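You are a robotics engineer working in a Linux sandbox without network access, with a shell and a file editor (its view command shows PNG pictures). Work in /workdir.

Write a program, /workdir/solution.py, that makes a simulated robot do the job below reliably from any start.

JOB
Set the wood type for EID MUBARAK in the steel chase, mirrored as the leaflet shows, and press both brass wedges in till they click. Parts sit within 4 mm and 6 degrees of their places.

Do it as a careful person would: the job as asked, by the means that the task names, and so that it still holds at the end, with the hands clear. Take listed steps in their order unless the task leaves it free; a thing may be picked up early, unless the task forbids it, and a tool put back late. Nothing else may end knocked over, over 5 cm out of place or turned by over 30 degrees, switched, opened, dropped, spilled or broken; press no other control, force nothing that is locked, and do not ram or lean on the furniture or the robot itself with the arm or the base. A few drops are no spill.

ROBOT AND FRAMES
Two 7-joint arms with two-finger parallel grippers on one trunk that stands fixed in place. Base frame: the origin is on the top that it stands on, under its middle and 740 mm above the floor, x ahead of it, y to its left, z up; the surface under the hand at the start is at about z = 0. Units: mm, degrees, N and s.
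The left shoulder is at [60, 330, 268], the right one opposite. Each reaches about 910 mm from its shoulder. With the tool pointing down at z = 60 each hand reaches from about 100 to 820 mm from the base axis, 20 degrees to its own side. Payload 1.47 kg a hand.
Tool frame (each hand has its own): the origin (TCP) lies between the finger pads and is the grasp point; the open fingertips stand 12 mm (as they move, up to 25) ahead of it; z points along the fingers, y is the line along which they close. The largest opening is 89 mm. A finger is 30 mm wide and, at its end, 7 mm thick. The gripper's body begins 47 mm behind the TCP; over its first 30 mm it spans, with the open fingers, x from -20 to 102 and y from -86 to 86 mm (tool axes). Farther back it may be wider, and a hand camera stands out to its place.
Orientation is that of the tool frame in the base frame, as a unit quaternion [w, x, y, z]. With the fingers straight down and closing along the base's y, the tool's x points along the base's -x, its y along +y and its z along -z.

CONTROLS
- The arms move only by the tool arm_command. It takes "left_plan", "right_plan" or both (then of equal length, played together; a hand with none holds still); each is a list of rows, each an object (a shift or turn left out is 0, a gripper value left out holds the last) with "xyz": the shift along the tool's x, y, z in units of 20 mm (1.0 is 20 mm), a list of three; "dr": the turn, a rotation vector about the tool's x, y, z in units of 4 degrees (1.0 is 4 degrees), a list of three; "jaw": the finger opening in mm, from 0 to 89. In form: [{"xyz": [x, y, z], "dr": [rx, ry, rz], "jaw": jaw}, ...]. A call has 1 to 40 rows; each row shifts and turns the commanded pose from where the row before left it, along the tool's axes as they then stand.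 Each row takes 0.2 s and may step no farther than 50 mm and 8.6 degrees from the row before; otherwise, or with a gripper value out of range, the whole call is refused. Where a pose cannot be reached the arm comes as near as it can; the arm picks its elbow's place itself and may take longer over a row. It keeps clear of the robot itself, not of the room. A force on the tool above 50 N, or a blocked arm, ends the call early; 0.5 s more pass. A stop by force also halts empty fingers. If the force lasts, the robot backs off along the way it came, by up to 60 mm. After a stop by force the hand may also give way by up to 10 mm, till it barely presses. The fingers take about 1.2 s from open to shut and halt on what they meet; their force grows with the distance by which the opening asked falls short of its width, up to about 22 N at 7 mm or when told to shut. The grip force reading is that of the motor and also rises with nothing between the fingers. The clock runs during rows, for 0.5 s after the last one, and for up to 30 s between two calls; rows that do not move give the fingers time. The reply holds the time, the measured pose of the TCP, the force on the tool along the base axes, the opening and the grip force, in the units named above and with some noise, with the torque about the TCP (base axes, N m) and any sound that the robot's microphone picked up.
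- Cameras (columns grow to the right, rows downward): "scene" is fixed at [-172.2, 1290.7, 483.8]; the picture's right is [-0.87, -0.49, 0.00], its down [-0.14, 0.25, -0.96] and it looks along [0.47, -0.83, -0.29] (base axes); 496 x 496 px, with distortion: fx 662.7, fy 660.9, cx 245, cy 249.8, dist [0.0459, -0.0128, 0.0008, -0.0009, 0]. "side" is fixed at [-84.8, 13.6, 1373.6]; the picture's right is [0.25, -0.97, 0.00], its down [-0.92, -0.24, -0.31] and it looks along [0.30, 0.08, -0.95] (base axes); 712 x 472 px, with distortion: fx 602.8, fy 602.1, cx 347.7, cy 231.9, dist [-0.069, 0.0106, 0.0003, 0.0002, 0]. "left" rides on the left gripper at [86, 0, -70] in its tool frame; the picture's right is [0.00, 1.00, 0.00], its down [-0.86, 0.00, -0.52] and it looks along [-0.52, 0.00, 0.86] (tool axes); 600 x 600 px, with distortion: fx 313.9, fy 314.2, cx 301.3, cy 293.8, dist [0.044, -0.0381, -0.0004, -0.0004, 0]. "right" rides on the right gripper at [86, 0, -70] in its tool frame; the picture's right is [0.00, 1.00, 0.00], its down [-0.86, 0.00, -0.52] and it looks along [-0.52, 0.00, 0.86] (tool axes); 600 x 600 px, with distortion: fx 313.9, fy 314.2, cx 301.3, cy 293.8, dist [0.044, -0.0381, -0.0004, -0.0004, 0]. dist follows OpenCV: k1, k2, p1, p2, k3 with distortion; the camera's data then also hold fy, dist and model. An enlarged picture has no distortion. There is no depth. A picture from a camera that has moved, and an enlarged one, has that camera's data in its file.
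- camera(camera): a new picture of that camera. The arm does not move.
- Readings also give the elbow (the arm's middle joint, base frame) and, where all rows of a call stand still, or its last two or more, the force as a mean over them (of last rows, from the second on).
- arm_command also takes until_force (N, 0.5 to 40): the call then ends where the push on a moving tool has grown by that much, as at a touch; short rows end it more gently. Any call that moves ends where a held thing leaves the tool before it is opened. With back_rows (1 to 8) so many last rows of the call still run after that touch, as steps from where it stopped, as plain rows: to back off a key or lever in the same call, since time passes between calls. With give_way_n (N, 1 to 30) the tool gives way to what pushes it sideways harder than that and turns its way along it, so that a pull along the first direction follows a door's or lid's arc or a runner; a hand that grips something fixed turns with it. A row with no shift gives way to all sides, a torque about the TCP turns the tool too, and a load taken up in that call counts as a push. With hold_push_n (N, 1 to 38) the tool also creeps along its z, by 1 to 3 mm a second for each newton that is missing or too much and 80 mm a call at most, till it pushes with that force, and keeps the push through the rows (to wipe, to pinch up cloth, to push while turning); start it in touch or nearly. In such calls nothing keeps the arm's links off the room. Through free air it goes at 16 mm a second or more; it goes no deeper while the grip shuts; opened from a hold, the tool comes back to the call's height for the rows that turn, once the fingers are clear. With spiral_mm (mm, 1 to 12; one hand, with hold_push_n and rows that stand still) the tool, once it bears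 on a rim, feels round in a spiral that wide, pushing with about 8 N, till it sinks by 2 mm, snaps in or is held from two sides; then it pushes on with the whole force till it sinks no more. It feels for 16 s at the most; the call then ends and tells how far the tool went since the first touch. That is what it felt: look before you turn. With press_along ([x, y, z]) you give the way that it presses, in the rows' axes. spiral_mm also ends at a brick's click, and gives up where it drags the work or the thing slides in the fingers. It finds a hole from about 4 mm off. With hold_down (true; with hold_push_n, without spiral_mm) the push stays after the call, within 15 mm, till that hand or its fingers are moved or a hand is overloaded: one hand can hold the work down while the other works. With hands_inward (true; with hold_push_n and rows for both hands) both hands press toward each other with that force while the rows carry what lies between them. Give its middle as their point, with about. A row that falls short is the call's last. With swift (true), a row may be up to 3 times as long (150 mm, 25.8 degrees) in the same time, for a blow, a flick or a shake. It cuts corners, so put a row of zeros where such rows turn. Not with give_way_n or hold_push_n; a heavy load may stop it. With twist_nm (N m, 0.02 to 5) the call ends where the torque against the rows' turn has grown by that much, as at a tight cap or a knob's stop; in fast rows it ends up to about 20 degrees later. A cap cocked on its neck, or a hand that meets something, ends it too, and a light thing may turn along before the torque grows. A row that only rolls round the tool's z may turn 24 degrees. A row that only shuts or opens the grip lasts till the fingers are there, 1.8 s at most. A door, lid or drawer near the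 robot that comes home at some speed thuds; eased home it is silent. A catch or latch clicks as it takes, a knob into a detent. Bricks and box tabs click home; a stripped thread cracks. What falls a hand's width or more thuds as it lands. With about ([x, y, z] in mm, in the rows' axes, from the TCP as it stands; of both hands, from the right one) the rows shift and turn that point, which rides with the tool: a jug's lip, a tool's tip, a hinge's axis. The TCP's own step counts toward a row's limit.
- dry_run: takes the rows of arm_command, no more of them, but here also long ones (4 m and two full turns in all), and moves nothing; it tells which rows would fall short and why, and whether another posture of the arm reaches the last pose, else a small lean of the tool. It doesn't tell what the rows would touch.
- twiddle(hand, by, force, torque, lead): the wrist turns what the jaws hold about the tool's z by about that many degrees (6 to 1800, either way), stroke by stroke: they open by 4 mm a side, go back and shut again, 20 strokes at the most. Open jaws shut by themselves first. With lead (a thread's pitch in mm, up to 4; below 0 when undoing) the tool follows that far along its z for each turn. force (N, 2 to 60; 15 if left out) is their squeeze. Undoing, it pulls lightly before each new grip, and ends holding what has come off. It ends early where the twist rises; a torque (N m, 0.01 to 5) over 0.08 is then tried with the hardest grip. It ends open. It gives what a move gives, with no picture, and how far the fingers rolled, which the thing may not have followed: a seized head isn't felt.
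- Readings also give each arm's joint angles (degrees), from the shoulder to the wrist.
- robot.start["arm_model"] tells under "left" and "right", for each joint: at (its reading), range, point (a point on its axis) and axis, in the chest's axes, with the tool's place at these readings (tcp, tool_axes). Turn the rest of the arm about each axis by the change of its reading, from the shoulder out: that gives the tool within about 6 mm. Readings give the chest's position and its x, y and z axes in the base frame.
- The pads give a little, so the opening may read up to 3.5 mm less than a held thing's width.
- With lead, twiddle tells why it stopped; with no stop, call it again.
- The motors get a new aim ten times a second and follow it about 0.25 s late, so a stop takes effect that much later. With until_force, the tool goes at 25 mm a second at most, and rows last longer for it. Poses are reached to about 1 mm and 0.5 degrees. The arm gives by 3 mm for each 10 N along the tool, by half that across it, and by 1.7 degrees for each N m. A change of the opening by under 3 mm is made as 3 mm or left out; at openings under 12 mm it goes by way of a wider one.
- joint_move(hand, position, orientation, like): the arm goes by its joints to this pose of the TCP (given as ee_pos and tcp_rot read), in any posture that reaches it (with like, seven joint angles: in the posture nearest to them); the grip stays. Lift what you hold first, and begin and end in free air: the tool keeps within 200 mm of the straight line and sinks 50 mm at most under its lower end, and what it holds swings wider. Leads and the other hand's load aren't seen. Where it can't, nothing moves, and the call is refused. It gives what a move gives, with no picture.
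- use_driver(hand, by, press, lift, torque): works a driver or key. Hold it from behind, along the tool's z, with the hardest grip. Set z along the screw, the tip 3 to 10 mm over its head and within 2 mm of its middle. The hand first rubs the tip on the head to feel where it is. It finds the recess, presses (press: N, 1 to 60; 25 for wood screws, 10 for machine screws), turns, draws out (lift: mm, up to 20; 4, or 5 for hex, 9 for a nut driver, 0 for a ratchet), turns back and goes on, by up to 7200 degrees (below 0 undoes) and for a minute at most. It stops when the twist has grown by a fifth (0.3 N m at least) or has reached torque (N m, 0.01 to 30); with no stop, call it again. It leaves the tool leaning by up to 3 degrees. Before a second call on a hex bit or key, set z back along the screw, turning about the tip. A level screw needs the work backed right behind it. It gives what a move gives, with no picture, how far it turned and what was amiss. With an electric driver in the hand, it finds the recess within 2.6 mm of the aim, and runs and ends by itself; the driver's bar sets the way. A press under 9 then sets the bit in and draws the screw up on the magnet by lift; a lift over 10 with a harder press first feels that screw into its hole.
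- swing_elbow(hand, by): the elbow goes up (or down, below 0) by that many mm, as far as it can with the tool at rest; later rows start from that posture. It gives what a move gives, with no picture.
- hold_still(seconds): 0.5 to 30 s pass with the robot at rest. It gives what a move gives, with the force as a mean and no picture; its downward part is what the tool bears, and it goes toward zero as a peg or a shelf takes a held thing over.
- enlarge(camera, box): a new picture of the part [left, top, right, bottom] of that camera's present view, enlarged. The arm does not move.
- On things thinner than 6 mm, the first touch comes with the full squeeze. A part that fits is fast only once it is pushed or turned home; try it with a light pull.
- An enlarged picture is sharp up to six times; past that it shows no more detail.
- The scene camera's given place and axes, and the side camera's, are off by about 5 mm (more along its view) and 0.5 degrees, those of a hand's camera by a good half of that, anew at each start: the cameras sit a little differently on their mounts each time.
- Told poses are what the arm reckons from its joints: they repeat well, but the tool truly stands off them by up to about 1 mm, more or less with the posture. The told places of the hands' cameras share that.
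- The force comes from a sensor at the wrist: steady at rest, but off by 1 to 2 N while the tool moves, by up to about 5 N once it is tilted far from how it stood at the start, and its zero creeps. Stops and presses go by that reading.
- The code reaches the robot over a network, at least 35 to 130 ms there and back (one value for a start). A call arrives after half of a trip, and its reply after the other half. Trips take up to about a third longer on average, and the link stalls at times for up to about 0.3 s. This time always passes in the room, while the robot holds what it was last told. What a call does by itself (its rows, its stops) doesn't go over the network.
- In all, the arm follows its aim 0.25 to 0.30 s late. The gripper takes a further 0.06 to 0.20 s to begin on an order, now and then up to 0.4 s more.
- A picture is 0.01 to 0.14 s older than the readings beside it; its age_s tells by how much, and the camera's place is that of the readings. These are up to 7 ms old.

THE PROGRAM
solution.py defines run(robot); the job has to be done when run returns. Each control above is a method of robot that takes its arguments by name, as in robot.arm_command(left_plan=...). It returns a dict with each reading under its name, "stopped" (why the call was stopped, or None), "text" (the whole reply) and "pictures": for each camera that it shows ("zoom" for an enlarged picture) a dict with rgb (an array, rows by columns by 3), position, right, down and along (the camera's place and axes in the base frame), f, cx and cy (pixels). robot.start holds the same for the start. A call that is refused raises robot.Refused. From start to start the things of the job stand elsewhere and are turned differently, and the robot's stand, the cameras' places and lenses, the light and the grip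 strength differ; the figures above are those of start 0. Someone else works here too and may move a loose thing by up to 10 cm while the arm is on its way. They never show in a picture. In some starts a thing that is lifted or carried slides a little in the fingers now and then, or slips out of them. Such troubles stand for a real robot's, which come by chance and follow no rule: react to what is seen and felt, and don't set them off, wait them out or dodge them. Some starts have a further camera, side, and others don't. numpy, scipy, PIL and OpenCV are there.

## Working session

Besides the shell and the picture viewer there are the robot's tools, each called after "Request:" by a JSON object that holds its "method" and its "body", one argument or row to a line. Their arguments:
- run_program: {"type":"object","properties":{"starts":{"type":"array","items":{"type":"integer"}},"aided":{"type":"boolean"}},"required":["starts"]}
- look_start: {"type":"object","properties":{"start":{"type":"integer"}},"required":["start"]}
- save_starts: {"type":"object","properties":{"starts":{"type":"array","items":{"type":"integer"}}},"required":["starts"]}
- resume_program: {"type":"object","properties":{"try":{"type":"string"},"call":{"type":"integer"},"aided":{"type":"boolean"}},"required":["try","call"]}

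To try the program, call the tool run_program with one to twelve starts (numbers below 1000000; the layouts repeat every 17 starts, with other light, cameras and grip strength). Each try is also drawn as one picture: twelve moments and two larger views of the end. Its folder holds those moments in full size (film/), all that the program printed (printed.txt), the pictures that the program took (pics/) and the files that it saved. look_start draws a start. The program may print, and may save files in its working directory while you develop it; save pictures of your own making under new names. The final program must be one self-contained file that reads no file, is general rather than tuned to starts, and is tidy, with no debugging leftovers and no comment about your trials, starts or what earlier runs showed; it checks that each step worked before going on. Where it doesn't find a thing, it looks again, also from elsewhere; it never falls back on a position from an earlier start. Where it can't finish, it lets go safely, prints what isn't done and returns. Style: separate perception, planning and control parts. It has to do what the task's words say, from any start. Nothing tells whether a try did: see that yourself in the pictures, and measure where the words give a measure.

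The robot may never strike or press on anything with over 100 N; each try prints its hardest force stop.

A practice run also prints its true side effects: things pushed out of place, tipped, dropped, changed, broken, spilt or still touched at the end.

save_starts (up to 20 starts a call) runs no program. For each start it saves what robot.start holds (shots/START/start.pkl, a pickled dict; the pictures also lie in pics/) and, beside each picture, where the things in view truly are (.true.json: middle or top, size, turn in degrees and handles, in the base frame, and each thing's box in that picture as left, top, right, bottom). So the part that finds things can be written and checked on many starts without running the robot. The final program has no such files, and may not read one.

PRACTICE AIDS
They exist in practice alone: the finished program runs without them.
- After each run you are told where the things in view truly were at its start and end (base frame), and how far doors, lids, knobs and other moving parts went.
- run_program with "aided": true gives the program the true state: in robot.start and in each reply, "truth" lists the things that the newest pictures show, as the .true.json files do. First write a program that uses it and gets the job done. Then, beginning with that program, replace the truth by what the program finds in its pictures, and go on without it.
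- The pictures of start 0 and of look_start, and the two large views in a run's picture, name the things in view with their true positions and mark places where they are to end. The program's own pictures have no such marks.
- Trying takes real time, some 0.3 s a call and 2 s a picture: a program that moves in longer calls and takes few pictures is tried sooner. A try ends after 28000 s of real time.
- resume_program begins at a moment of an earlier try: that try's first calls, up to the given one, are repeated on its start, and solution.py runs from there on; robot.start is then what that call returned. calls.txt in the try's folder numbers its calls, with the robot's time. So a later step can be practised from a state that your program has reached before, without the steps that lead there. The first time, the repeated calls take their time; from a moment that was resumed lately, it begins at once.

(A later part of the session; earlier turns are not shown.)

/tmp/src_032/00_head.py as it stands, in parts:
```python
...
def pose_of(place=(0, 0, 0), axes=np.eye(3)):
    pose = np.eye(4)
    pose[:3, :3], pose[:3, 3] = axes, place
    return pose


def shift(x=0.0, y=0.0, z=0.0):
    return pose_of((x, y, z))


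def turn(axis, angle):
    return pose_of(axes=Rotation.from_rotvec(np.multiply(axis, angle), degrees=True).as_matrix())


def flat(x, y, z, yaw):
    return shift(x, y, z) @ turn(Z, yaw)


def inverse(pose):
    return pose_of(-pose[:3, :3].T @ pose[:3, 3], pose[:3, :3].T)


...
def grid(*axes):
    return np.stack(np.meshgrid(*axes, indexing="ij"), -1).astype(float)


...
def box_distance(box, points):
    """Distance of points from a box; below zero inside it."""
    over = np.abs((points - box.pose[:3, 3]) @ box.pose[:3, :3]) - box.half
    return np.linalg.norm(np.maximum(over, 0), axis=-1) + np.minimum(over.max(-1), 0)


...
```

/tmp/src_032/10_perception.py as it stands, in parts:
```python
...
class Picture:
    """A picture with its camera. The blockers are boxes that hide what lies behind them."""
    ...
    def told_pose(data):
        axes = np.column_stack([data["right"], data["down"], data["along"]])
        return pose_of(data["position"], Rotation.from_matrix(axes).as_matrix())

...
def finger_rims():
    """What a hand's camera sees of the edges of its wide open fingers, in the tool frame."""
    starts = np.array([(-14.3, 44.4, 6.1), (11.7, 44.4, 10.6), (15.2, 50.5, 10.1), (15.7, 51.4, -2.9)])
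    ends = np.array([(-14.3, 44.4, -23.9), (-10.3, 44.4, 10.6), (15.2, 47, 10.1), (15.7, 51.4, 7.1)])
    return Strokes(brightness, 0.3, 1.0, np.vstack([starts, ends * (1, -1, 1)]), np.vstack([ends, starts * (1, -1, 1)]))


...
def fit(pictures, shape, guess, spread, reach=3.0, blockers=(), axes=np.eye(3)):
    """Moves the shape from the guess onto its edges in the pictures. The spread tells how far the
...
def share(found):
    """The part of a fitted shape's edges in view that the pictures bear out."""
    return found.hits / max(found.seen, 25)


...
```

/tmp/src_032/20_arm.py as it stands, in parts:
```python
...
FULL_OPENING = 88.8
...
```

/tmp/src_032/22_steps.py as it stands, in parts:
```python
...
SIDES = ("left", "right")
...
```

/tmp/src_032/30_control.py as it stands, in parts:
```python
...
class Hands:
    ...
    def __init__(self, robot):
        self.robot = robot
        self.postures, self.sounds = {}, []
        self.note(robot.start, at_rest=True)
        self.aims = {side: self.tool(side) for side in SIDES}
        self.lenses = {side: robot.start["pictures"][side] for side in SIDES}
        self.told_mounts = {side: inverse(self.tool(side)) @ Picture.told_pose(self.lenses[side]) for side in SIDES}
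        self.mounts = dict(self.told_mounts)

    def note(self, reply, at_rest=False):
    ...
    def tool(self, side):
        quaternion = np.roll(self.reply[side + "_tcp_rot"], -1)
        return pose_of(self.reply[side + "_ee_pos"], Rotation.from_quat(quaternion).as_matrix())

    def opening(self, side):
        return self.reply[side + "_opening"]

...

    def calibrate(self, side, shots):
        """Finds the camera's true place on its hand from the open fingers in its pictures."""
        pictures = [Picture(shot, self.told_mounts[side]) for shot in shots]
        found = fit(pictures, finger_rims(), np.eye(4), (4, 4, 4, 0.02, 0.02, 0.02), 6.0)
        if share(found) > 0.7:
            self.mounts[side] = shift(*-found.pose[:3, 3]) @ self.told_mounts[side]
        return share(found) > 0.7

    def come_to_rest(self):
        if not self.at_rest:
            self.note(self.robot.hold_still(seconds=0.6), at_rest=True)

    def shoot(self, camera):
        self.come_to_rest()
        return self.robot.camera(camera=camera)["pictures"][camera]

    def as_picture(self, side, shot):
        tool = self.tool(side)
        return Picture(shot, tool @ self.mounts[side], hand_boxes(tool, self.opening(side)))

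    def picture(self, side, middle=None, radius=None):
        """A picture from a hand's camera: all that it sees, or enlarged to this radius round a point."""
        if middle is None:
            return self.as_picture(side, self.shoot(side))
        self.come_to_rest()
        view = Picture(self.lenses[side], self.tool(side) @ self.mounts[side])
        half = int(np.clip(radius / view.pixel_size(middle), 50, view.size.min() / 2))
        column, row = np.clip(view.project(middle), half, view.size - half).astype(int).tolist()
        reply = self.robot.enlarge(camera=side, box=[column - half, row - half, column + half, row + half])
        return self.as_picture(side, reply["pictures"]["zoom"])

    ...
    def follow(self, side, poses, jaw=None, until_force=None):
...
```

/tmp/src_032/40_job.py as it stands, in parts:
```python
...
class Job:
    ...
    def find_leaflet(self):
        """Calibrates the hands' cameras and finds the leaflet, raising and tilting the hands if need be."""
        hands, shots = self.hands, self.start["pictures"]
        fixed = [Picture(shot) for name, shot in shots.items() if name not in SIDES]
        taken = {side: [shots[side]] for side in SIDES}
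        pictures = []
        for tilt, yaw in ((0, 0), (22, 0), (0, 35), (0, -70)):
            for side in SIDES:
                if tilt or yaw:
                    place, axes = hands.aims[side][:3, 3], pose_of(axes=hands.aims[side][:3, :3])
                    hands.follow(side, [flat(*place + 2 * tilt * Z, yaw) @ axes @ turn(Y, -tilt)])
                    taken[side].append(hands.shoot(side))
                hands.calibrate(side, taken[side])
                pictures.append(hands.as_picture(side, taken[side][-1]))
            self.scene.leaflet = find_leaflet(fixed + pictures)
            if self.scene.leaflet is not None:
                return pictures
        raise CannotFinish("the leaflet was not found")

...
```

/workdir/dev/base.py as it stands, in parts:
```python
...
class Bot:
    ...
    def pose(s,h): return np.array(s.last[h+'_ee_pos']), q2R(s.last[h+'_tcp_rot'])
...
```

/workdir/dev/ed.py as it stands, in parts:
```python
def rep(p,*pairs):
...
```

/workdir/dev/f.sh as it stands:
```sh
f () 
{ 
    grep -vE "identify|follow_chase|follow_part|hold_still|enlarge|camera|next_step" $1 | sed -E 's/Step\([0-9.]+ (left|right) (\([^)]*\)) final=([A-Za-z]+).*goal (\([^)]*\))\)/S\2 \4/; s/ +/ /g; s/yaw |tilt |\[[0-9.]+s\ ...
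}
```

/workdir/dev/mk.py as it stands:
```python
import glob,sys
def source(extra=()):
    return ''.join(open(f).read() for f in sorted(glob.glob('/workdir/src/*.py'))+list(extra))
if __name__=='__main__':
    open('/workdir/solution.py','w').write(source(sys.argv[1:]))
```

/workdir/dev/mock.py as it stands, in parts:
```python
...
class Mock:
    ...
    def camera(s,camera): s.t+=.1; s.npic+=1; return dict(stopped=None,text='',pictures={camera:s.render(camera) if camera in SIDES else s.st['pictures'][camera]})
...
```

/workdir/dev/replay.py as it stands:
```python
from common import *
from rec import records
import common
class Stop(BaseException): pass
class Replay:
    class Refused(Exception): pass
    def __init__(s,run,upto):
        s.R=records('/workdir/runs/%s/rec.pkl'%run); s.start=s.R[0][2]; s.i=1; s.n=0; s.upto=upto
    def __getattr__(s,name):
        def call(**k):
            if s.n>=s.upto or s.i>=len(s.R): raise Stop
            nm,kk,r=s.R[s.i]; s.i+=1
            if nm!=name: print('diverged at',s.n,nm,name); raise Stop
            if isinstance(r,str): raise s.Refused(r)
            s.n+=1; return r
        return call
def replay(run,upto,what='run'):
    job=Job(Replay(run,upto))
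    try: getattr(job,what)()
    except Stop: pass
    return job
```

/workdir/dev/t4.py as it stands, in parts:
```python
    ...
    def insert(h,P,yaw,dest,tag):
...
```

```bash
cd /workdir && cat dev/resume.py dev/snap.py | head -70; grep -n "mounts" dev/*.py | head
```

```text
def _resumed(robot):
    st = _pickle.load(open('/workdir/state.pkl', 'rb')); now = robot.start; robot.start = st['start']
    job = Job(robot); job.hands.note(robot.hold_still(seconds=0.5)); job.hands.aims = {s: job.hands.tool(s) for s in SIDES}; job.hands.mounts = st['mounts']
    S = job.scene; S.leaflet, S.chase, S.boards, S.table_points, S.last_seen = st['leaflet'], st['chase'], st['boards'], st['points'], st['last']
    for kind, pose, sure, k, held in st['parts']:
        p = Part(kind, pose, sure); p.slot = None if k is None else SLOTS[k]; S.parts.append(p)
    return job
def _run(robot):
    job = _resumed(robot)
    try: EXPERIMENT(job)
    except CannotFinish as e: print('cannot', e)
    job.let_go()
# snap.py RUN CALL : the job's state at that call, for dev/resume.py
import sys,pickle,importlib.util; sys.path.insert(0,'/workdir/dev')
from replay import Replay,Stop
run,n=sys.argv[1],int(sys.argv[2])
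spec=importlib.util.spec_from_file_location('old','/workdir/runs/%s/solution.py'%run); old=importlib.util.module_from_spec(spec); spec.loader.exec_module(old)
R=Replay(run,n); job=old.Job(R)
try: job.run()
except Stop: pass
S=job.scene; idx=lambda p: next((k for k,s in enumerate(old.SLOTS) if s is p.slot),None)
pickle.dump(dict(start=R.start,leaflet=S.leaflet,chase=S.chase,boards=S.boards,points=S.table_points,mounts=job.hands.mounts,last=getattr(S,'last_seen',{}),
   parts=[(p.kind,p.pose,p.sure,idx(p),p.held) for p in S.parts]),open('/workdir/state.pkl','wb'))
print(R.n,[(p.kind,idx(p),p.held) for p in S.parts])
dev/data.py:5:    S=shots(f'runs/{run}/rec.pkl'); mounts={}; out=[]
dev/data.py:8:        if side not in mounts:
dev/data.py:9:            told=inverse(T)@Picture.told_pose(shot); f=fit([Picture(shot,told)],finger_rims(),np.eye(4),(4,4,4,.02,.02,.02),6.0); mounts[side]=shift(*-f.pose[:3,3])@told
dev/data.py:10:        P=Picture(shot,T@mounts[side],hand_boxes(T,r[side+'_opening'])); P.n,P.side,P.tool,P.run,P.open,P.zoom=n,side,T,run,r[side+'_opening'],'dist' not in shot; P.rgb=shot['rgb']; out.append(P)
dev/resume.py:4:    job = Job(robot); job.hands.note(robot.hold_still(seconds=0.5)); job.hands.aims = {s: job.hands.tool(s) for s in SIDES}; job.hands.mounts = st['mounts']
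dev/snap.py:10:pickle.dump(dict(start=R.start,leaflet=S.leaflet,chase=S.chase,boards=S.boards,points=S.table_points,mounts=job.hands.mounts,last=getattr(S,'last_seen',{}),
dev/st.py:14:    job.hands.note(oj.hands.reply); job.hands.aims,job.hands.mounts=oj.hands.aims,oj.hands.mounts
```

```bash
cd /workdir && python3 - <<'E'
import sys; sys.path.insert(0,'dev')
from ed import rep
rep('30_control.py',
'''        self.told_mounts = {side: inverse(self.tool(side)) @ Picture.told_pose(self.lenses[side]) for side in SIDES}
        self.mounts = dict(self.told_mounts)
''','''        self.mounts = {side: inverse(self.tool(side)) @ Picture.told_pose(self.lenses[side]) for side in SIDES}
        self.calibrated = set()
''',
('    def calibrate(self, side, shots):','    def come_to_rest'),
'''    def calibrate(self, side, shot):
        """Finds the camera's true place on its hand from the wide open fingers in its picture."""
        pictures, rims = [Picture(shot, self.mounts[side])], finger_rims()
        guesses = grid(*[(-3.5, 0, 3.5)] * 3).reshape(-1, 3)
        found = max((fit(pictures, rims, shift(*guess), (4, 4, 4, 0.02, 0.02, 0.02), 6.0) for guess in guesses),
                    key=merit)
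        if share(found) > 0.7:
            self.mounts[side] = shift(*-found.pose[:3, 3]) @ self.mounts[side]
            self.calibrated.add(side)

''',
('    def shoot(self, camera):','    def as_picture'),'',
('    def picture(self, side, middle=None, radius=None):','        view = Picture('),
'''    def wide_picture(self, side, shot):
        if side not in self.calibrated and self.opening(side) > FULL_OPENING - 1:
            self.calibrate(side, shot)
        return self.as_picture(side, shot)

    def picture(self, side, middle=None, radius=None):
        """A picture from a hand's camera: all that it sees, or enlarged to this radius round a point."""
        self.come_to_rest()
        if middle is None:
            return self.wide_picture(side, self.robot.camera(camera=side)["pictures"][side])
''')
rep('40_job.py',
('        """Calibrates the hands\' cameras and finds the leaflet','            self.scene.leaflet = find_leaflet('),
'''        """Finds the leaflet, raising and tilting the hands if need be; gives the hands' pictures."""
        hands, shots = self.hands, self.start["pictures"]
        fixed = [Picture(shot) for name, shot in shots.items() if name not in SIDES]
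        pictures = [hands.wide_picture(side, shots[side]) for side in SIDES]
        for tilt, yaw in ((0, 0), (22, 0), (0, 35), (0, -70)):
            for side in SIDES if tilt or yaw else ():
                place, axes = hands.aims[side][:3, 3], pose_of(axes=hands.aims[side][:3, :3])
                hands.follow(side, [flat(*place + 2 * tilt * Z, yaw) @ axes @ turn(Y, -tilt)])
                pictures.append(hands.picture(side))
''')
E
sed -n 36,68p src/30_control.py; grep -n "def find_leaflet" -A18 src/40_job.py; cat dev/mock.py | head -120
```

```text
    def holds(self, side, width):
        return -4.5 < self.opening(side) - width < 2.5

    def calibrate(self, side, shot):
        """Finds the camera's true place on its hand from the wide open fingers in its picture."""
        pictures, rims = [Picture(shot, self.mounts[side])], finger_rims()
        guesses = grid(*[(-3.5, 0, 3.5)] * 3).reshape(-1, 3)
        found = max((fit(pictures, rims, shift(*guess), (4, 4, 4, 0.02, 0.02, 0.02), 6.0) for guess in guesses),
                    key=merit)
        if share(found) > 0.7:
            self.mounts[side] = shift(*-found.pose[:3, 3]) @ self.mounts[side]
            self.calibrated.add(side)

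    def come_to_rest(self):
        if not self.at_rest:
            self.note(self.robot.hold_still(seconds=0.6), at_rest=True)

    def as_picture(self, side, shot):
        tool = self.tool(side)
        return Picture(shot, tool @ self.mounts[side], hand_boxes(tool, self.opening(side)))

    def wide_picture(self, side, shot):
        if side not in self.calibrated and self.opening(side) > FULL_OPENING - 1:
            self.calibrate(side, shot)
        return self.as_picture(side, shot)

    def picture(self, side, middle=None, radius=None):
        """A picture from a hand's camera: all that it sees, or enlarged to this radius round a point."""
        self.come_to_rest()
        if middle is None:
            return self.wide_picture(side, self.robot.camera(camera=side)["pictures"][side])
        view = Picture(self.lenses[side], self.tool(side) @ self.mounts[side])
        half = int(np.clip(radius / view.pixel_size(middle), 50, view.size.min() / 2))
172:    def find_leaflet(self):
173-        """Finds the leaflet, raising and tilting the hands if need be; gives the hands' pictures."""
174-        hands, shots = self.hands, self.start["pictures"]
175-        fixed = [Picture(shot) for name, shot in shots.items() if name not in SIDES]
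176-        pictures = [hands.wide_picture(side, shots[side]) for side in SIDES]
177-        for tilt, yaw in ((0, 0), (22, 0), (0, 35), (0, -70)):
178-            for side in SIDES if tilt or yaw else ():
179-                place, axes = hands.aims[side][:3, 3], pose_of(axes=hands.aims[side][:3, :3])
180-                hands.follow(side, [flat(*place + 2 * tilt * Z, yaw) @ axes @ turn(Y, -tilt)])
181-                pictures.append(hands.picture(side))
182-            self.scene.leaflet = find_leaflet(fixed + pictures)
183-            if self.scene.leaflet is not None:
184-                return pictures
185-        raise CannotFinish("the leaflet was not found")
186-
187-    def survey(self):
188-        scene = self.scene
189-        pictures = self.find_leaflet()
190-        unseen = self.likely_cells()
import sys,pickle,time,os; sys.path[:0]=['/workdir','/workdir/dev']
import mk
_f='/tmp/solw%d.py'%os.getpid(); open(_f,'w').write(mk.source(['/workdir/dev/wrap.py'])); sys.path.insert(0,'/tmp')
solw=__import__('solw%d'%os.getpid()); globals().update({k:v for k,v in vars(solw).items() if not k.startswith('__')})
from lib_dev import load,truth,wr
np.set_printoptions(suppress=True,precision=2,linewidth=200)
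def kind_of(n):
    w=n.split()
    return 'wedge' if 'wedge' in n else 'chase' if 'chase' in n else 'board' if 'board' in n else 'leaflet' if 'leaflet' in n else w[1].upper() if w[0]=='letter' else w[0]
def tpose(t):
    k=kind_of(t['name']); c=t['centre']
    if k in('chase','board'): return flat(c[0],c[1],0,t['yaw']+90*(k=='board' and t['size'][0]<t['size'][1]))
    if k=='wedge':
        p=flat(c[0],c[1],0,t['yaw'])@turn(Y,-t['tilt'])
    else: p=flat(c[0],c[1],0,t['yaw'])@turn(Y,t['tilt'])
    return shift(z=max(t['foot_top_z'][0],0)-lowest(k,p))@p
TEX={}
for k,o in GLYPHS.items():
    c=np.zeros((400,400),np.uint8); cv2.fillPoly(c,[np.int32((np.array(p)[:,::-1]+20)*10*16) for p in o],1,shift=4); TEX[k]=c
from scipy.spatial import ConvexHull
WPL=np.unique(np.round(ConvexHull(WEDGE_CORNERS).equations,5),axis=0)
def box_planes(c,h): return np.array([(*(s*np.eye(3)[k]),-(s*c[k]+h[k])) for k in range(3) for s in(1,-1)])
class Refused(Exception): pass
class Mock:
    Refused=Refused
    def __init__(s,layout,seed=0,slip=0,moves=0):
        s.rng=np.random.default_rng(seed+layout*1000); st=load(layout); s.st=st; s.slip,s.moves=slip,moves
        s.arms={h:Arm(st,h) for h in SIDES}; s.q={h:np.array(st[h+'_joint angles']) for h in SIDES}; s.open={h:88.8 for h in SIDES}
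        s.aim={h:s.arms[h].forward(s.q[h])[0] for h in SIDES}; s.t=0; s.held={}; s.events=[]; s.snapped=[]
        T=truth(layout); s.parts=[Part(kind_of(t['name']),tpose(t)) for t in T if kind_of(t['name']) in HALF]
        s.chase=[tpose(t) for t in T if kind_of(t['name'])=='chase'][0]; s.boards=[tpose(t) for t in T if kind_of(t['name'])=='board']
        s.leaflet=pickle.load(open('/workdir/dev/leafs.pkl','rb'))[layout]
        for p in s.parts:
            if not s.floor(p)>lowest(p.kind,p.pose)-3: p.pose=shift(z=-lowest(p.kind,p.pose))@p.pose
        for k in HALF:
            while [p.kind for p in s.parts].count(k)<[x.kind for x in SLOTS].count(k):
                p=Part(k,flat(0,0,7.5,0)@turn(Y,-90) if k=='wedge' else flat(0,0,11.5,0)); s.parts.append(p); s.throw(p,s.chase[:3,3],400); s.events.append('made up '+k)
        s.told={h:inverse(s.aim[h])@Picture.told_pose(st['pictures'][h]) for h in SIDES}
        s.mount={h:shift(*s.rng.normal(0,2.2,3))@s.told[h]@turn(s.rng.normal(0,.17,3),1) for h in SIDES}
        s.start=dict(st); s.start['pictures']=dict(st['pictures']); 
        for h in SIDES: s.start['pictures'][h]=s.render(h)
    def throw(s,p,near,r,up=None):
        for _ in range(500):
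            x=np.r_[near[:2]+s.rng.uniform(-r,r,2),0]
            l=apply(inverse(s.leaflet),x)
            if np.linalg.norm(x[:2]-near[:2])<r and l[1]<-35 and x[0]>130 and min(np.linalg.norm(x[:2]-a.shoulder[:2]) for a in s.arms.values())>110 and all(box_distance(b,x+5*Z)>28 for b in s.boxes(p)): break
        R=turn(Z,s.rng.uniform(-180,180))@(level(p.pose,upper_axis(p.pose) if up is None else up))
        p.pose=shift(*x)@R; p.pose=shift(z=-lowest(p.kind,p.pose))@p.pose
    def boxes(s,without=None):
        return [body(p.kind,p.pose) for p in s.parts if p is not without and p not in [x[0] for x in s.held.values()]]+[Box(b@shift(z=4),BOARD_HALF) for b in s.boards]+[Box(s.chase@shift(z=7.5),CHASE_HALF)]
    def floor(s,p):
        pts=apply(p.pose,WEDGE_CORNERS) if p.kind=='wedge' else corners(body(p.kind,p.pose)); pts=pts[pts[:,2]<pts[:,2].min()+4]
        l=apply(inverse(s.chase),pts); f=0
        if (np.abs(l[:,:2])<CHASE_HALF[:2]).all(1).any():
            f=15
            for L in LINES:
                if (np.abs(l[:,0])<L.half_length+1.2).all() and (np.abs(l[:,1]-L.y)<18.8).all(): f=5+1.4*(p.kind=='wedge' and p not in s.snapped)
        for b in s.boards:
            if (np.abs(apply(inverse(b),pts)[:,:2])<BOARD_HALF[:2]).all(1).any(): f=max(f,8)
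        for o in s.parts:
            if o is not p and (box_distance(body(o.kind,o.pose),pts*(1,1,0)+o.pose[2,3]*Z)<-.9).any() and o.pose[2,3]<p.pose[2,3]-2: f=max(f,corners(body(o.kind,o.pose))[:,2].max())
        return f
    def render(s,h,box=None):
        d=dict(s.st['pictures'][h]); tool=s.arms[h].forward(s.q[h])[0]; T=tool@s.told[h]; C=tool@s.mount[h]
        d.update(position=T[:3,3],right=T[:3,0],down=T[:3,1],along=T[:3,2])
        if box is not None:
            k=600/(box[2]-box[0]); d.update(f=d['f']*k,cx=(d['cx']-box[0]+.5)*k-.5,cy=(d['cy']-box[1]+.5)*k-.5); d.pop('dist',0); d.pop('fy',0)
        d['rgb']=np.zeros((600,600,3),np.uint8); P=Picture(d,C)
        uv=grid(np.arange(600),np.arange(600))[...,::-1]; xy=(uv-P.centre)/P.focal
        if 'dist' in d:
            x0=xy
            for _ in range(3): r2=np.sum(xy**2,-1,keepdims=True); xy=x0/(1+r2*(P.dist[0]+P.dist[1]*r2))
        D=(np.dstack([xy,np.ones((600,600))])@C[:3,:3].T).astype(np.float32); e=C[:3,3]
        zb=np.where(D[...,2]<-1e-3,-e[2]/np.minimum(D[...,2],-1e-3),1e5); W=e+D*zb[...,None]
        img=np.array([165,150,115.],np.float32)*(1+.03*np.sin(W[...,0]/4))[...,None]; img[apply(inverse(s.leaflet),W)[...,1]>130]=140
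        def roi(pose,half):
            c=corners(Box(pose,half))
            if ((c-e)@C[:3,2]).max()<5: return None
            if ((c-e)@C[:3,2]).min()<5: return np.s_[:,:]
            u=P.project(c); a=np.maximum(u.min(0)-12,0).astype(int); b=np.minimum(u.max(0)+12,600).astype(int)
            return np.s_[a[1]:b[1],a[0]:b[0]] if (b>a).all() else None
        def solid(pose,planes,r,col,mask=None):
            if r is None: return
            o=apply(inverse(pose),e); dd=D[r]@pose[:3,:3]; den=dd@planes[:,:3].T; t=-(planes[:,:3]@o+planes[:,3])/np.where(np.abs(den)<1e-9,1e-9,den)
            tin=np.where(den<0,t,-1e9); k=tin.argmax(-1); tin=tin.max(-1); hit=(tin<np.where(den>=0,t,1e9).min(-1))&(tin>1)&(tin<zb[r])
            L=o+dd*tin[...,None]
            if mask is not None: hit&=mask(L)
            sh=.72+.28*(planes[:,:3]@pose[:3,:3].T@unit(np.array([.2,.15,1])))
            c=col(L[hit]) if callable(col) else np.array(col)
            img[r][hit]=c*sh[k[hit]][:,None]; zb[r][hit]=tin[hit]
        def bx(pose,c,h,col,mask=None): solid(pose,box_planes(np.array(c),np.array(h)),roi(pose@shift(*c),np.array(h)),col,mask)
        for b in s.boards: bx(b,(0,0,4),BOARD_HALF,(72,84,98))
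        steel,bed=(85,88,90),(105,70,48); c=s.chase; bx(c,(0,0,2.5),(130,68,2.5),(100,105,112))
        for g in(1,-1):
            bx(c,(0,g*62.15,7.5),(130,5.85,7.5),steel); bx(c,(g*124.3,0,7.5),(5.7,68,7.5),steel); bx(c,(0,g*51.3,7.5),(118.6,5.2,7.5),bed)
            for L in LINES: bx(c,(g*(118.6+L.half_length+.5)/2,L.y,7.5),((118.6-L.half_length-.5)/2,18.2,7.5),bed)
        bx(c,(0,0,7.5),(118.6,9.9,7.5),bed)
        def paper(L):
            v=np.ones(len(L))
            for a,b,c_,d_,sh in LEAFLET_PRINT: v[(L[:,0]>a)&(L[:,0]<b)&(L[:,2]>c_)&(L[:,2]<d_)]=sh
            return v[:,None]*np.array([215,215,208])
        bx(s.leaflet@turn(X,-30),(0,1,155),(210,1,155),paper)
        for p in s.parts:
            r=roi(p.pose,HALF[p.kind])
            if p.kind=='wedge': solid(p.pose,WPL,r,(150,115,22)); continue
            solid(p.pose,box_planes(-Z,HALF[p.kind]-Z),r,(160,130,80))
            for z in(9.9,10.4,11,11.5): solid(p.pose,box_planes(Z*z,HALF[p.kind]*(1,1,.001)),r,(35,32,32),lambda L:TEX[p.kind][tuple(np.clip((L[...,k]+20)*10,0,399).astype(int) for k in(0,1))]>0)
        o=s.open[h]; tip=tip_reach(o)
        for g in(1,-1): bx(tool,(0.7,g*(o/2+3.5),tip-21.9),(15,3.5,20),(25,25,25)); bx(tool,(0,g*(o/2+20),tip-45),(10,10,22),(20,20,20))
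        bx(tool,(0,0,-100),(20,55,52),(130,130,130))
        d['rgb']=np.clip(cv2.GaussianBlur(img,(0,0),.8)+s.rng.normal(0,2,img.shape),0,255).astype(np.uint8); return d
    def reply(s,**k):
        r={'t':s.t,'stopped':None,'text':''}
        for h in SIDES:
            T=s.arms[h].forward(s.q[h])[0]; r.update({h+'_ee_pos':np.round(T[:3,3],1).tolist(),h+'_tcp_rot':np.roll(Rotation.from_matrix(T[:3,:3]).as_quat(),1).tolist(),h+'_opening':round(s.open[h],1),h+'_joint angles':s.q[h].tolist(),h+'_contact_force':[0,0,0],h+'_gripper_force':0})
        r.update(k); return r
    def event(s,*a): s.events.append(' '.join(map(str,a))); log('!!!! MOCK',*map(str,a))
    def place(s,h,q):
        s.q[h]=q; T=s.arms[h].forward(q)[0]; o=SIDES[1-SIDES.index(h)]
        if h in s.held: p,rel=s.held[h]; p.pose=T@rel
```

```bash
cd /workdir && cat src/22_steps.py
```

```text
# ---- Grasps, and the steps that bring a part to its place ----

SIDES = ("left", "right")
DOWNWARD = np.diag([-1.0, 1.0, -1.0, 1.0])
HOVER, LIFT, CLEAR_HEIGHT, SIDE_GAP = 72.0, 44.0, 64.0, 3.5
Grasp = namedtuple("Grasp", "pose width opening")
Step = namedtuple("Step", "cost side grasp goal final posture key")


def lean_of(poses):
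    return np.degrees(np.arccos(np.clip(-poses[..., 2, 2], -1, 1)))


def grasps_across(kind, axis, heading, flip):
    """Tool poses in a part's frame that close across one of its axes and come from one heading round that
    axis, with their costs. They differ in how deep and how far aside they hold it."""
    half = HALF[kind]
    closing, above = np.eye(3)[axis], np.eye(3)[1 if axis == 2 else 2]
    ahead = -apply(turn(closing, heading), above)
    across = closing * (-1 if flip else 1)
    axes = np.column_stack([np.cross(across, ahead), across, ahead])
    usual = 13 - half[2]
    depth, aside = grid(usual + np.array([0, 2, 4.5, 7]), np.arange(-12, 12.1, 1.0)).reshape(-1, 2).T
    tips = np.outer(aside, axes[:, 0]) - np.outer(depth, ahead)
    face = grid(*[np.arange(0.75 - h, h, 1.5) if k != axis else [0] for k, h in enumerate(half)]).reshape(-1, 3)
    face = face[face[:, 2] < half[2] - RELIEF * (kind != "wedge")]
    on_pad = (face - tips[:, None]) @ axes
    area = np.sum((np.abs(on_pad[..., 0]) < FINGER_HALF_WIDTH) & (on_pad[..., 2] < 0), 1) * 1.5 ** 2
    poses = np.repeat(pose_of(axes=axes)[None], len(tips), 0)
    poses[:, :3, 3] = tips - tip_reach(2 * half[axis]) * ahead
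    costs = 0.1 * np.abs(aside) + 0.4 * (depth - usual) + 100 / np.maximum(area, 1)
    return poses[area > 55], costs[area > 55]


def approach_of(tool):
    """The poses from the grasp back to where the hand hovers and looks."""
    return between(tool, tool @ shift(z=-HOVER))


def lift_of(tool, height=LIFT):
    return between(tool, shift(z=height) @ tool)


def entry_of(kind, goal):
    """Where a part goes down into its slot, before it is slid home."""
    return goal @ shift(x=0.4 if kind == "wedge" else -SIDE_GAP)


class Planner:
    """Chooses what the arms do, from what the scene holds and where the arms are.
    While it plans tightly, a hand may come nearer to the leaflet and the wall."""

    def __init__(self, start, scene, postures):
        self.arms = {side: Arm(start, side) for side in SIDES}
        self.scene, self.postures = scene, postures
        self.rests, self.tight = {}, False

    def robot_balls(self, side, posture):
        arm = self.arms[side]
        hand = np.vstack([BODY_BALLS, [(0, y, z, 32) for y in (-50, 0, 50) for z in (-5, -45)]])
        return np.vstack([arm.column, arm.balls(posture), placed_balls(arm.forward(posture)[0], hand)])

    def space(self, side, opening=FULL_OPENING, without=None, load=None, beside_parked=False):
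        other = SIDES[1 - SIDES.index(side)]
        posture = self.parking(other) if beside_parked else self.postures[other]
        return Space(self.arms[side], backdrop(self.scene.leaflet, self.tight), self.scene.boxes(without),
                     np.vstack([MAST_BALLS, self.robot_balls(other, posture)]), opening, load)

    def parking(self, side):
        """A folded posture that faces away from the work as far as the wall allows."""
        now = self.postures[side]
        if side not in self.rests:
            space = Space(self.arms[side], backdrop(self.scene.leaflet), [], MAST_BALLS)
            postures = np.array([(-heading, -25, 0, 125, 0, 80, 0) for heading in (80, 60, 100, 120)]
                                + [(-heading, -60, 0, 125, 0, 105, 0) for heading in (40, 20, 0, -20)], float)
            postures[:, 6] = np.clip(now[6], -140, 140)
            self.rests[side] = next((posture for posture in postures[space.slack(postures) > 25]
                                     if space.joint_route(now, posture) is not None), now)
        return np.r_[self.rests[side][:6], np.clip(now[6], -140, 140)]

    def is_parked(self, side):
        return np.abs(self.postures[side] - self.parking(side))[:6].max() < 15

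    def effort(self, side, postures):
        """About how long it takes until this arm is in each of the postures."""
        other = SIDES[1 - SIDES.index(side)]
        return np.abs(postures - self.postures[side]).max(-1) / JOINT_SPEED + 4 * (not self.is_parked(other))

    def look(self, poses, costs):
        """The ways to take a hand to one of the poses, the best first: side, posture and the pose's index."""
        options = []
        for side in SIDES:
            space = self.space(side, beside_parked=True)
            for k in np.flatnonzero(space.hand_slack(np.array(poses)) > 12):
                postures, _, discomfort = space.stances(poses[k], most=6)
                totals = discomfort + self.effort(side, postures) + costs[k]
                options += [(total, side, posture, k) for total, posture in zip(totals, postures)]
        return [option[1:] for option in sorted(options, key=lambda option: option[0])]

    def holds(self, part, axes, rest):
        """The ways to hold a part that suit both how it lies and how it is to rest, the cheapest first."""
        found = []
        for axis, heading in itertools.product(axes, range(0, 360, 15)):
            ahead = -apply(turn(np.eye(3)[axis], heading), np.eye(3)[1 if axis == 2 else 2])
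            leans = [np.degrees(np.arccos(np.clip(-pose[2, :3] @ ahead, -1, 1))) for pose in (part.pose, rest)]
            if max(leans) < 62 and min(leans) < 47:
                found += [((leans[0] / 22) ** 2 + (leans[1] / 22) ** 2, (axis, heading, flip)) for flip in (0, 1)]
        return sorted(found)

    def steps(self, part, goals, final, axes, refused):
        """Steps that take a part to one of the goals in one go. The goals share their way up."""
        found = []
        for lean_cost, hold in self.holds(part, axes, goals[0]):
            if lean_cost > min((step.cost for step in found), default=np.inf) - 4:
                break
            poses, costs = grasps_across(part.kind, *hold)
            width = 2 * HALF[part.kind][hold[0]]
            for side in SIDES:
                if len(poses) and (side, hold, final) not in refused:
                    setbacks = 2 * sum(key[0] == side for key in refused)
                    found += self.steps_with(side, part, poses, costs + lean_cost + setbacks, width, goals, final, hold)
        return sorted(found, key=lambda step: step.cost)

    def steps_with(self, side, part, poses, costs, width, goals, final, hold):
        if distance(part.pose, shift(*self.arms[side].shoulder)) > 900:
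            return []
        wide, narrow, shut = (self.space(side, width + room, part, beside_parked=True) for room in (13, 7, 0))
        slacks = [space.hand_slack(part.pose @ poses) for space in (wide, narrow)]
        roomy = slacks[0] > np.minimum(slacks[1] - 1, 2)
        slack = np.minimum(np.where(roomy, *slacks), shut.hand_slack(part.pose @ poses) + 1)
        costs = np.where(slack > 0, costs + 0.4 * np.maximum(3 - slack, 0) + 1.0 * ~roomy, np.inf)
        steps, picks = [], {}
        for rank, goal in enumerate(goals):
            if len(steps) >= 3 or not np.isfinite(costs.min()):
                break
            slack = np.minimum(shut.hand_slack(goal @ poses), narrow.hand_slack(goal @ poses))
            totals = np.where(slack > (0 if final else 1), costs + 0.8 * np.maximum(0.8 - slack, 0), np.inf)
            k = totals.argmin()
            if not np.isfinite(totals[k]):
                continue
            pick, put = part.pose @ poses[k], goal @ poses[k]
            if k not in picks:
                free = narrow.hand_slack(np.vstack([approach_of(pick), lift_of(pick)])).min() > 0
                picks[k] = narrow.stances(pick, approach_of(pick)) if free else ([], [], [])
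            low, high, pick_costs = picks[k]
            if not len(low):
                break
            there, _, put_costs = narrow.stances(put, lift_of(put, LIFT + 20))
            if len(there) and narrow.hand_slack(lift_of(put)).min() > 0:
                onward = (np.abs(low[:, None] - there).max(-1) / 30 + put_costs).min(1)
                total = totals[k] + pick_costs + self.effort(side, high) + onward + 0.05 * rank
                grasp = Grasp(poses[k], width, width + (13 if roomy[k] else 7))
                steps.append(Step(total.min(), side, grasp, goal, final, high[total.argmin()], (side, hold, final)))
        return steps

    def spots(self, part):
        """Free places on the table between the things, the handiest first."""
        places = TABLE[::2, ::2].reshape(-1, 3)
        places = places[self.scene.is_on_table(places)]
        boxes = self.scene.boxes(part) + [backdrop(self.scene.leaflet)[0][0]]
        room = np.min([box_distance(box, places) for box in boxes] + [np.linalg.norm(places, axis=1) - 110]
                      + [np.linalg.norm((places - bump)[:, :2], axis=1) - 50 for bump in self.scene.bumps], 0)
        chase = self.scene.chase[:3, 3]
        awkward = [np.abs(np.linalg.norm((p - arm.shoulder)[..., :2], axis=-1) - 400).clip(100) / 100
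                   for p in (places, chase) for arm in self.arms.values()]
        cornered = np.maximum(apply(inverse(self.scene.leaflet), places)[:, 1] + 40, 0)
        costs = (np.minimum(awkward[0] + awkward[2], awkward[1] + awkward[3]) * 2 - np.minimum(room, 80) / 20
                 + cornered / 25 + np.linalg.norm(places - chase, axis=1) / 250
                 + np.linalg.norm(places - part.pose[:3, 3], axis=1) / 400)
        costs[room < np.linalg.norm(HALF[part.kind][:2]) + 10] = np.inf
        chosen = []
        while len(chosen) < 8 and costs.min(initial=np.inf) < np.inf:
            chosen.append(places[costs.argmin()])
            costs[np.linalg.norm(places - chosen[-1], axis=1) < 60] = np.inf
        return chosen

    def put_downs(self, part, up, spot, yaws, refused):
        """Steps that put a part down on a spot with one of its axes upward."""
        rest = level(part.pose, up)
        axes = [k for k in (1, 0, 2) if not up[k] and abs(part.pose[2, k]) < 0.6]
        goals = [shift(*spot[:2], np.abs(up) @ HALF[part.kind]) @ turn(Z, yaw) @ rest for yaw in yaws]
        return self.steps(part, goals, False, axes, refused)

    def choices(self, part, goal, refused, spots, may_move):
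        """Steps toward a goal: the last one, then such that turn the part the right way up, then such
        that only move it. Each comes with the cost of the whole way."""
        for step in self.steps(part, [goal], True, [1], refused)[:1]:
            yield step.cost, step
        ups = [] if part.pose[2, 2] > 0.7 else [Z] if part.pose[2, 2] > -0.5 else [X, -X, Y, -Y]
        for spot, up in itertools.product(spots, ups):
            for step in self.put_downs(part, up, spot, (0, 40, -40, 80, -80, 120, -120, 160, -160), refused)[:2]:
                yield step.cost + self.onward_cost(part, step.goal, goal), step
        for spot, yaw in itertools.product(spots[:4] if may_move else [], range(0, 360, 45)):
            if yaw or np.linalg.norm((spot - part.pose[:3, 3])[:2]) > 30:
                for step in self.put_downs(part, upper_axis(part.pose), spot, [yaw], refused)[:1]:
                    yield step.cost + self.onward_cost(part, step.goal, goal) + 6, step

    def onward_cost(self, part, pose, goal):
        real, part.pose = part.pose, pose
        costs = (cost for cost, _ in self.choices(part, goal, (), [pose[:3, 3]], False))
        cost = next((cost for cost in costs if cost < np.inf), np.inf if pose[2, 2] > -0.5 else 200)
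        part.pose = real
        return cost

    def next_step(self, part, goal, refused=()):
        """The first step of a good way that brings a part to its goal, or None."""
        best, good_enough = (np.inf, None), np.interp(part.pose[2, 2], (-1, 0, 1), (62, 34, 24))
        for cost, step in self.choices(part, goal, refused, self.spots(part), True):
            best = min(best, (cost, step), key=lambda choice: choice[0])
            good_enough += 1
            if best[0] < good_enough:
                break
        return best[1]

    def clearing(self, part, refused):
        """A step that puts a part on a free spot, or None."""
        steps = (step for spot, yaw in itertools.product(self.spots(part), (0, 45, -45, 90, -90))
                 for step in self.put_downs(part, upper_axis(part.pose), spot, [yaw], refused))
        return next(steps, None)

    def next_move(self, part, goal, refused):
        """The part to move next, which may be one in the way, and its step or None."""
        scene = self.scene
        overlap = 2.8 if part.kind == "wedge" else 1.2
        other = scene.in_the_way(part, entry_of(part.kind, goal), -overlap, scene.parts)
        if other is None:
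            step = self.next_step(part, goal, refused)
            other = scene.in_the_way(part, part.pose, 25, [loose for loose in scene.parts if loose.slot is None])
            if step is not None or other is None:
                return part, step
        return other, self.clearing(other, refused)

    def pressing(self, wedge):
        """Ways to touch a wedge's top with an edge of the shut fingertips, the best first.
        Each is a side, the posture above the wedge and the pose at the touch."""
        top, along = apply(wedge.pose, HALF["wedge"] * Z), turn(Z, yaw_of(self.scene.chase))
        options = []
        for side, flip, lean in itertools.product(SIDES, (0, 180), (0, 10, -10, 19, -19, 28, -28)):
            edge = FINGER_HALF_WIDTH * (1 if lean >= 0 else -1) * (-1 if flip else 1)
            aside = apply(along, X * (0 if lean else HALF["wedge"][0] - 2.5))
            touch = shift(*top + aside) @ along @ turn(Y, lean) @ turn(Z, flip) @ DOWNWARD
            touch = touch @ shift(edge, 0, -tip_reach(0))
            space = self.space(side, 0, wedge, beside_parked=True)
            slack = space.hand_slack(np.array([touch, *lift_of(touch, CLEAR_HEIGHT)]))
            if slack[0] > -0.5 and slack.min() > -7.5:
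                _, postures, costs = space.stances(touch, lift_of(touch, CLEAR_HEIGHT))
                costs = costs + self.effort(side, postures) + (lean / 5) ** 2 - 2 * min(slack.min(), 0)
                options += [(costs[k], side, postures[k], touch) for k in np.argsort(costs)[:2]]
        return [option[1:] for option in sorted(options, key=lambda option: option[0])]


def looking(eye, heading, slant, mount):
    """The tool pose that puts a hand's camera at the eye, looking down with a slant toward a heading."""
    axes = turn(Z, heading) @ DOWNWARD @ turn(Y, np.degrees(np.arctan2(-mount[0, 2], mount[2, 2])) - slant)
    return shift(*eye) @ axes @ shift(*-mount[:3, 3])


def survey_poses(unseen, height, mount, tried):
    """Tool poses from which a hand's camera sees much that is unseen, and costs for seeing less."""
    offsets = grid(*[np.arange(-50, 51) * TABLE_STEP] * 2, [0])[:, :, 0]
    places, least, options = TABLE[::11, ::11].reshape(-1, 3), 0.01 * unseen.sum() + 1, []
    for heading in range(0, 360, 45):
        ahead, aside, _ = np.moveaxis(apply(turn(Z, -heading), offsets), -1, 0) / (height - 20)
        view = (ahead > -0.38) & (ahead < 0.55) & (np.abs(aside) < 0.72 + 0.25 * ahead)
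        gains = cv2.filter2D(unseen.astype(np.float32), -1, view.astype(np.float32), borderType=cv2.BORDER_CONSTANT)
        options += [(gain, place, heading) for gain, place in zip(gains[::11, ::11].ravel(), places) if gain > least]
    options.sort(key=lambda option: -option[0])
    poses = [(looking(place + height * Z, heading, 17, mount), 16 * (1 - gain / options[0][0]))
             for gain, place, heading in options[:30] + options[30:300:9]]
    poses = [(pose, cost) for pose, cost in poses
             if all(distance(pose, old) > 100 or angle_between(pose, old) > 60 for old in tried)]
    return [pose for pose, _ in poses], [cost for _, cost in poses]


def slanted_views(place, headings, slants, mount, tried, apart):
    """Tool poses from which a hand's camera looks at a place, apart from those tried, and their costs.
    The headings and slants of its line of sight come with costs of their own."""
    views = []
    for (heading, askew), (slant, cost), roll in itertools.product(headings, slants, (0, 90, -90)):
        eye = place + 215 * apply(turn(Z, heading) @ turn(Y, -slant), Z)
        tool = looking(eye, heading + roll, 20 if roll else slant + 6, mount)
        if all(np.linalg.norm(eye - old) > apart for old in tried):
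            views.append((tool, askew + cost + abs(roll) / 45))
    return [tool for tool, _ in views], [cost for _, cost in views]
```

```bash
cd /workdir && source dev/f.sh; f runs/032_start91/log.txt 195 216 150 | grep -v misfit; echo; f runs/032_start91/log.txt 395 446 150 | grep  "take_step\|dry\|find\|forget\|lost"
```

```text
 195 292.2 < follow_held pic wedge?(416.0 193.5 55.8 87.0 0.7) (417.1 215.6 72.6 -93.0 120.1) => True  
 196 296.2 . arm left n=14 [417.6, 213.9, 29.3] o=33.7 F [-0.7, 0.4, 1.1] q [99, -57, -116, 143, 10, 34, -122]  in row 14 (left hand): the force on th
 196 296.2 < lower wedge?(416.0 192.0 12.8 86.7 0.0) S(1, 60, 0) (416.0 192.0 10.5 86.7 0.0) (417.2 214.3 27.1 -93.3 119.4) => True  
 196 296.2 < put wedge?(416.0 192.0 12.8 86.7 0.0) S(1, 60, 0) (416.0 192.0 10.5 86.7 0.0) => True  
 197 297.5 . arm left n=1 jaw=41.7 [417.5, 215.1, 29.3] o=41.9 F [-0.6, 0.3, 0.7] q [99, -57, -116, 143, 10, 34, -122] 
 198 298.8 . arm left n=3 [416.6, 214.7, 93.5] o=41.9 F [-0.4, 0.3, 0.5] q [90, -52, -104, 146, 13, 40, -116] 
 200 300.0 < take_step wedge?(419.3 192.4 13.0 86.0 0.7) S(1, 60, 0) (416.0 192.0 10.5 86.7 0.0)   
 200 300.0 > take_step wedge(408.5 -14.2 7.4 137.8 90.0) S(1, 60, 0) (432.0 16.0 10.5 77.9 0.0)
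 201 304.1 . joi left n=0 [365.1, -47.5, 92.6] o=41.9 F [0.3, 0.4, 0.1] q [97, 22, -37, 120, -22, 49, -65] 
 201 304.1 < travel left [100.5, 23.3, -40.8, 120.7, -19.9, 48.1, -66.5] (365.6 -47.4 93.2 -142.1 150.0) => True  
 203 305.3 < pick wedge(398.1 -17.7 15.3 -97.8 90.0) S(1, 60, 0) (432.0 16.0 10.5 77.9 0.0) => elsewhere  
 203 305.3 < take_step wedge(398.1 -17.7 15.3 -97.8 90.0) S(1, 60, 0) (432.0 16.0 10.5 77.9 0.0) => elsewhere  
 203 305.3 > take_step wedge(398.1 -17.7 15.3 -97.8 90.0) S(1, 60, 0) (432.0 16.0 10.5 76.7 0.0)
 204 308.1 . arm left n=1 [354.6, -50.3, 99.1] o=41.9 F [0.4, -0.3, 0.3] q [98, 21, -37, 121, -23, 50, -64] 
 208 310.9 . arm left n=1 jaw=47.0 [354.6, -50.3, 99.0] o=46.9 F [0.5, -0.2, 0.4] q [98, 21, -37, 121, -23, 50, -64] 
 209 314.4 . arm left n=3 [384.3, -29.5, 36.5] o=46.9 F [0.2, -0.4, -0.1] q [92, 29, -35, 124, -23, 38, -65] 
 210 315.7 . arm left n=1 jaw=24.0 [384.3, -29.4, 36.5] o=24.1 F [0.4, -0.1, -0.1] q [92, 29, -35, 123, -22, 39, -64] 
 210 315.7 < forget wedge(399.3 -19.0 15.3 -122.1 90.0)   
 211 317.2 . arm left n=1 jaw=47.0 [384.3, -29.4, 36.5] o=46.9 F [0.4, -0.2, -0.1] q [92, 29, -35, 123, -22, 39, -64] 
 212 318.4 . arm left n=3 [355.7, -51.1, 98.7] o=46.9 F [0.4, -0.2, 0.2] q [98, 21, -37, 121, -23, 50, -64] 
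 212 318.4 < pick wedge(399.3 -19.0 15.3 -122.1 90.0) S(1, 60, 0) (432.0 16.0 10.5 76.7 0.0) => missed  
 212 318.4 < take_step wedge(399.3 -19.0 15.3 -122.1 90.0) S(1, 60, 0) (432.0 16.0 10.5 76.7 0.0) => missed  
 212 318.4 > find_parts wedge
 212 318.4 > look_round wedge [399.3, -19.0, 15.3] 6
 213 320.0 . joi left n=0 [373.7, -45.1, 134.5] o=46.9 F [0.4, -0.2, 0.1] q [74, 13, -19, 118, -13, 53, -72] 
 213 320.0 < travel left [76.0, 12.9, -21.3, 118.6, -12.5, 52.6, -72.0] (373.6 -44.7 134.2 -135.0 165.2) => True  
 215 321.2 < look_round wedge [399.3, -19.0, 15.3] 6 => True  
 215 321.2 < find_parts wedge   
 215 321.2 > study_wedge wedge?(409.2 -10.4 7.7 163.6 90.0)
 216 324.6 . joi left n=0 [429.1, -35.9, 127.8] o=46.9 F [0.5, -0.3, 0.3] q [48, 25, -4, 99, 0, 69, -8] 
 216 324.6 < travel left [49.5, 25.2, -4.7, 98.6, 0.3, 69.0, -8.0] (428.7 -35.9 128.0 -52.8 167.2) => True  

 396 608.7 < take_step A(229.5 36.6 15.6 -0.3 0.1) S(1, 345, 0) (229.7 36.8 15.4 -0.0 0.6)   
 396 608.7 > take_step R(218.6 184.3 11.5 -104.2 0.0) S(1, 0, 0) (203.0 37.0 15.6 -0.1 0.5)
 414 635.4 < take_step R(203.5 36.5 15.7 0.6 0.5) S(1, 0, 0) (203.0 37.0 15.6 -0.1 0.5)   
 414 635.4 > take_step A(394.0 -101.6 19.6 168.1 0.0) S(1, 0, 1) (174.6 36.6 15.6 -0.0 0.6)
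 432 662.7 < take_step A(175.9 35.3 16.1 0.1 0.3) S(1, 0, 1) (174.6 36.6 15.6 -0.0 0.6)   
 432 662.7 > take_step K(189.7 293.7 19.5 107.6 0.0) S(1, 330, 0) (128.0 208.0 11.5 107.6 0.0)
```

```bash
cd /workdir && python3 - <<'E'
import sys; sys.path.insert(0,'dev')
from ed import rep
rep('22_steps.py',
'''        room = np.min([box_distance(box, places) for box in boxes] + [np.linalg.norm(places, axis=1) - 110]
                      + [np.linalg.norm((places - bump)[:, :2], axis=1) - 50 for bump in self.scene.bumps], 0)
''','''        posts = [(np.zeros(3), 110), *[(arm.shoulder, 120) for arm in self.arms.values()],
                 *[(bump, 50) for bump in self.scene.bumps]]
        room = np.min([box_distance(box, places) for box in boxes]
                      + [np.linalg.norm((places - post)[:, :2], axis=1) - radius for post, radius in posts], 0)
''')
E
sed -n 120,200p dev/mock.py | grep -n "argv\|__main__" ; (OMP_NUM_THREADS=1 timeout 560 python3 dev/mock.py 6 11 > /tmp/m1.txt 2>&1 &) ; OMP_NUM_THREADS=1 timeout 560 python3 dev/mock.py 1 7 > /tmp/m2.txt 2>&1; sleep 15; cat /tmp/m1.txt /tmp/m2.txt | cut -c1-300
```

```text
75:if __name__=='__main__':
77:    o=dict(a.split('=') for a in sys.argv[1:] if '=' in a)
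78:    for L in [int(a) for a in sys.argv[1:] if '=' not in a]:
== layout 6
Done: the type is set and both wedges are pressed home.
sim 438 s, real 69 s, 374 calls
14/14 set, 2 snapped, 78 pics; 
== layout 1
Done: the type is set and both wedges are pressed home.
sim 522 s, real 92 s, 444 calls
14/14 set, 2 snapped, 87 pics; spiral; spiral; spiral; spiral; spiral; spiral; spiral; spiral
== layout 7
Done: the type is set and both wedges are pressed home.
sim 424 s, real 68 s, 360 calls
14/14 set, 2 snapped, 77 pics; 
```

```bash
cd /workdir && sleep 20; cat /tmp/m1.txt | cut -c1-300; python3 dev/mk.py dev/wrap.py && python3 -c "import solution"
```

```text
== layout 6
Done: the type is set and both wedges are pressed home.
sim 438 s, real 69 s, 374 calls
14/14 set, 2 snapped, 78 pics; 
```

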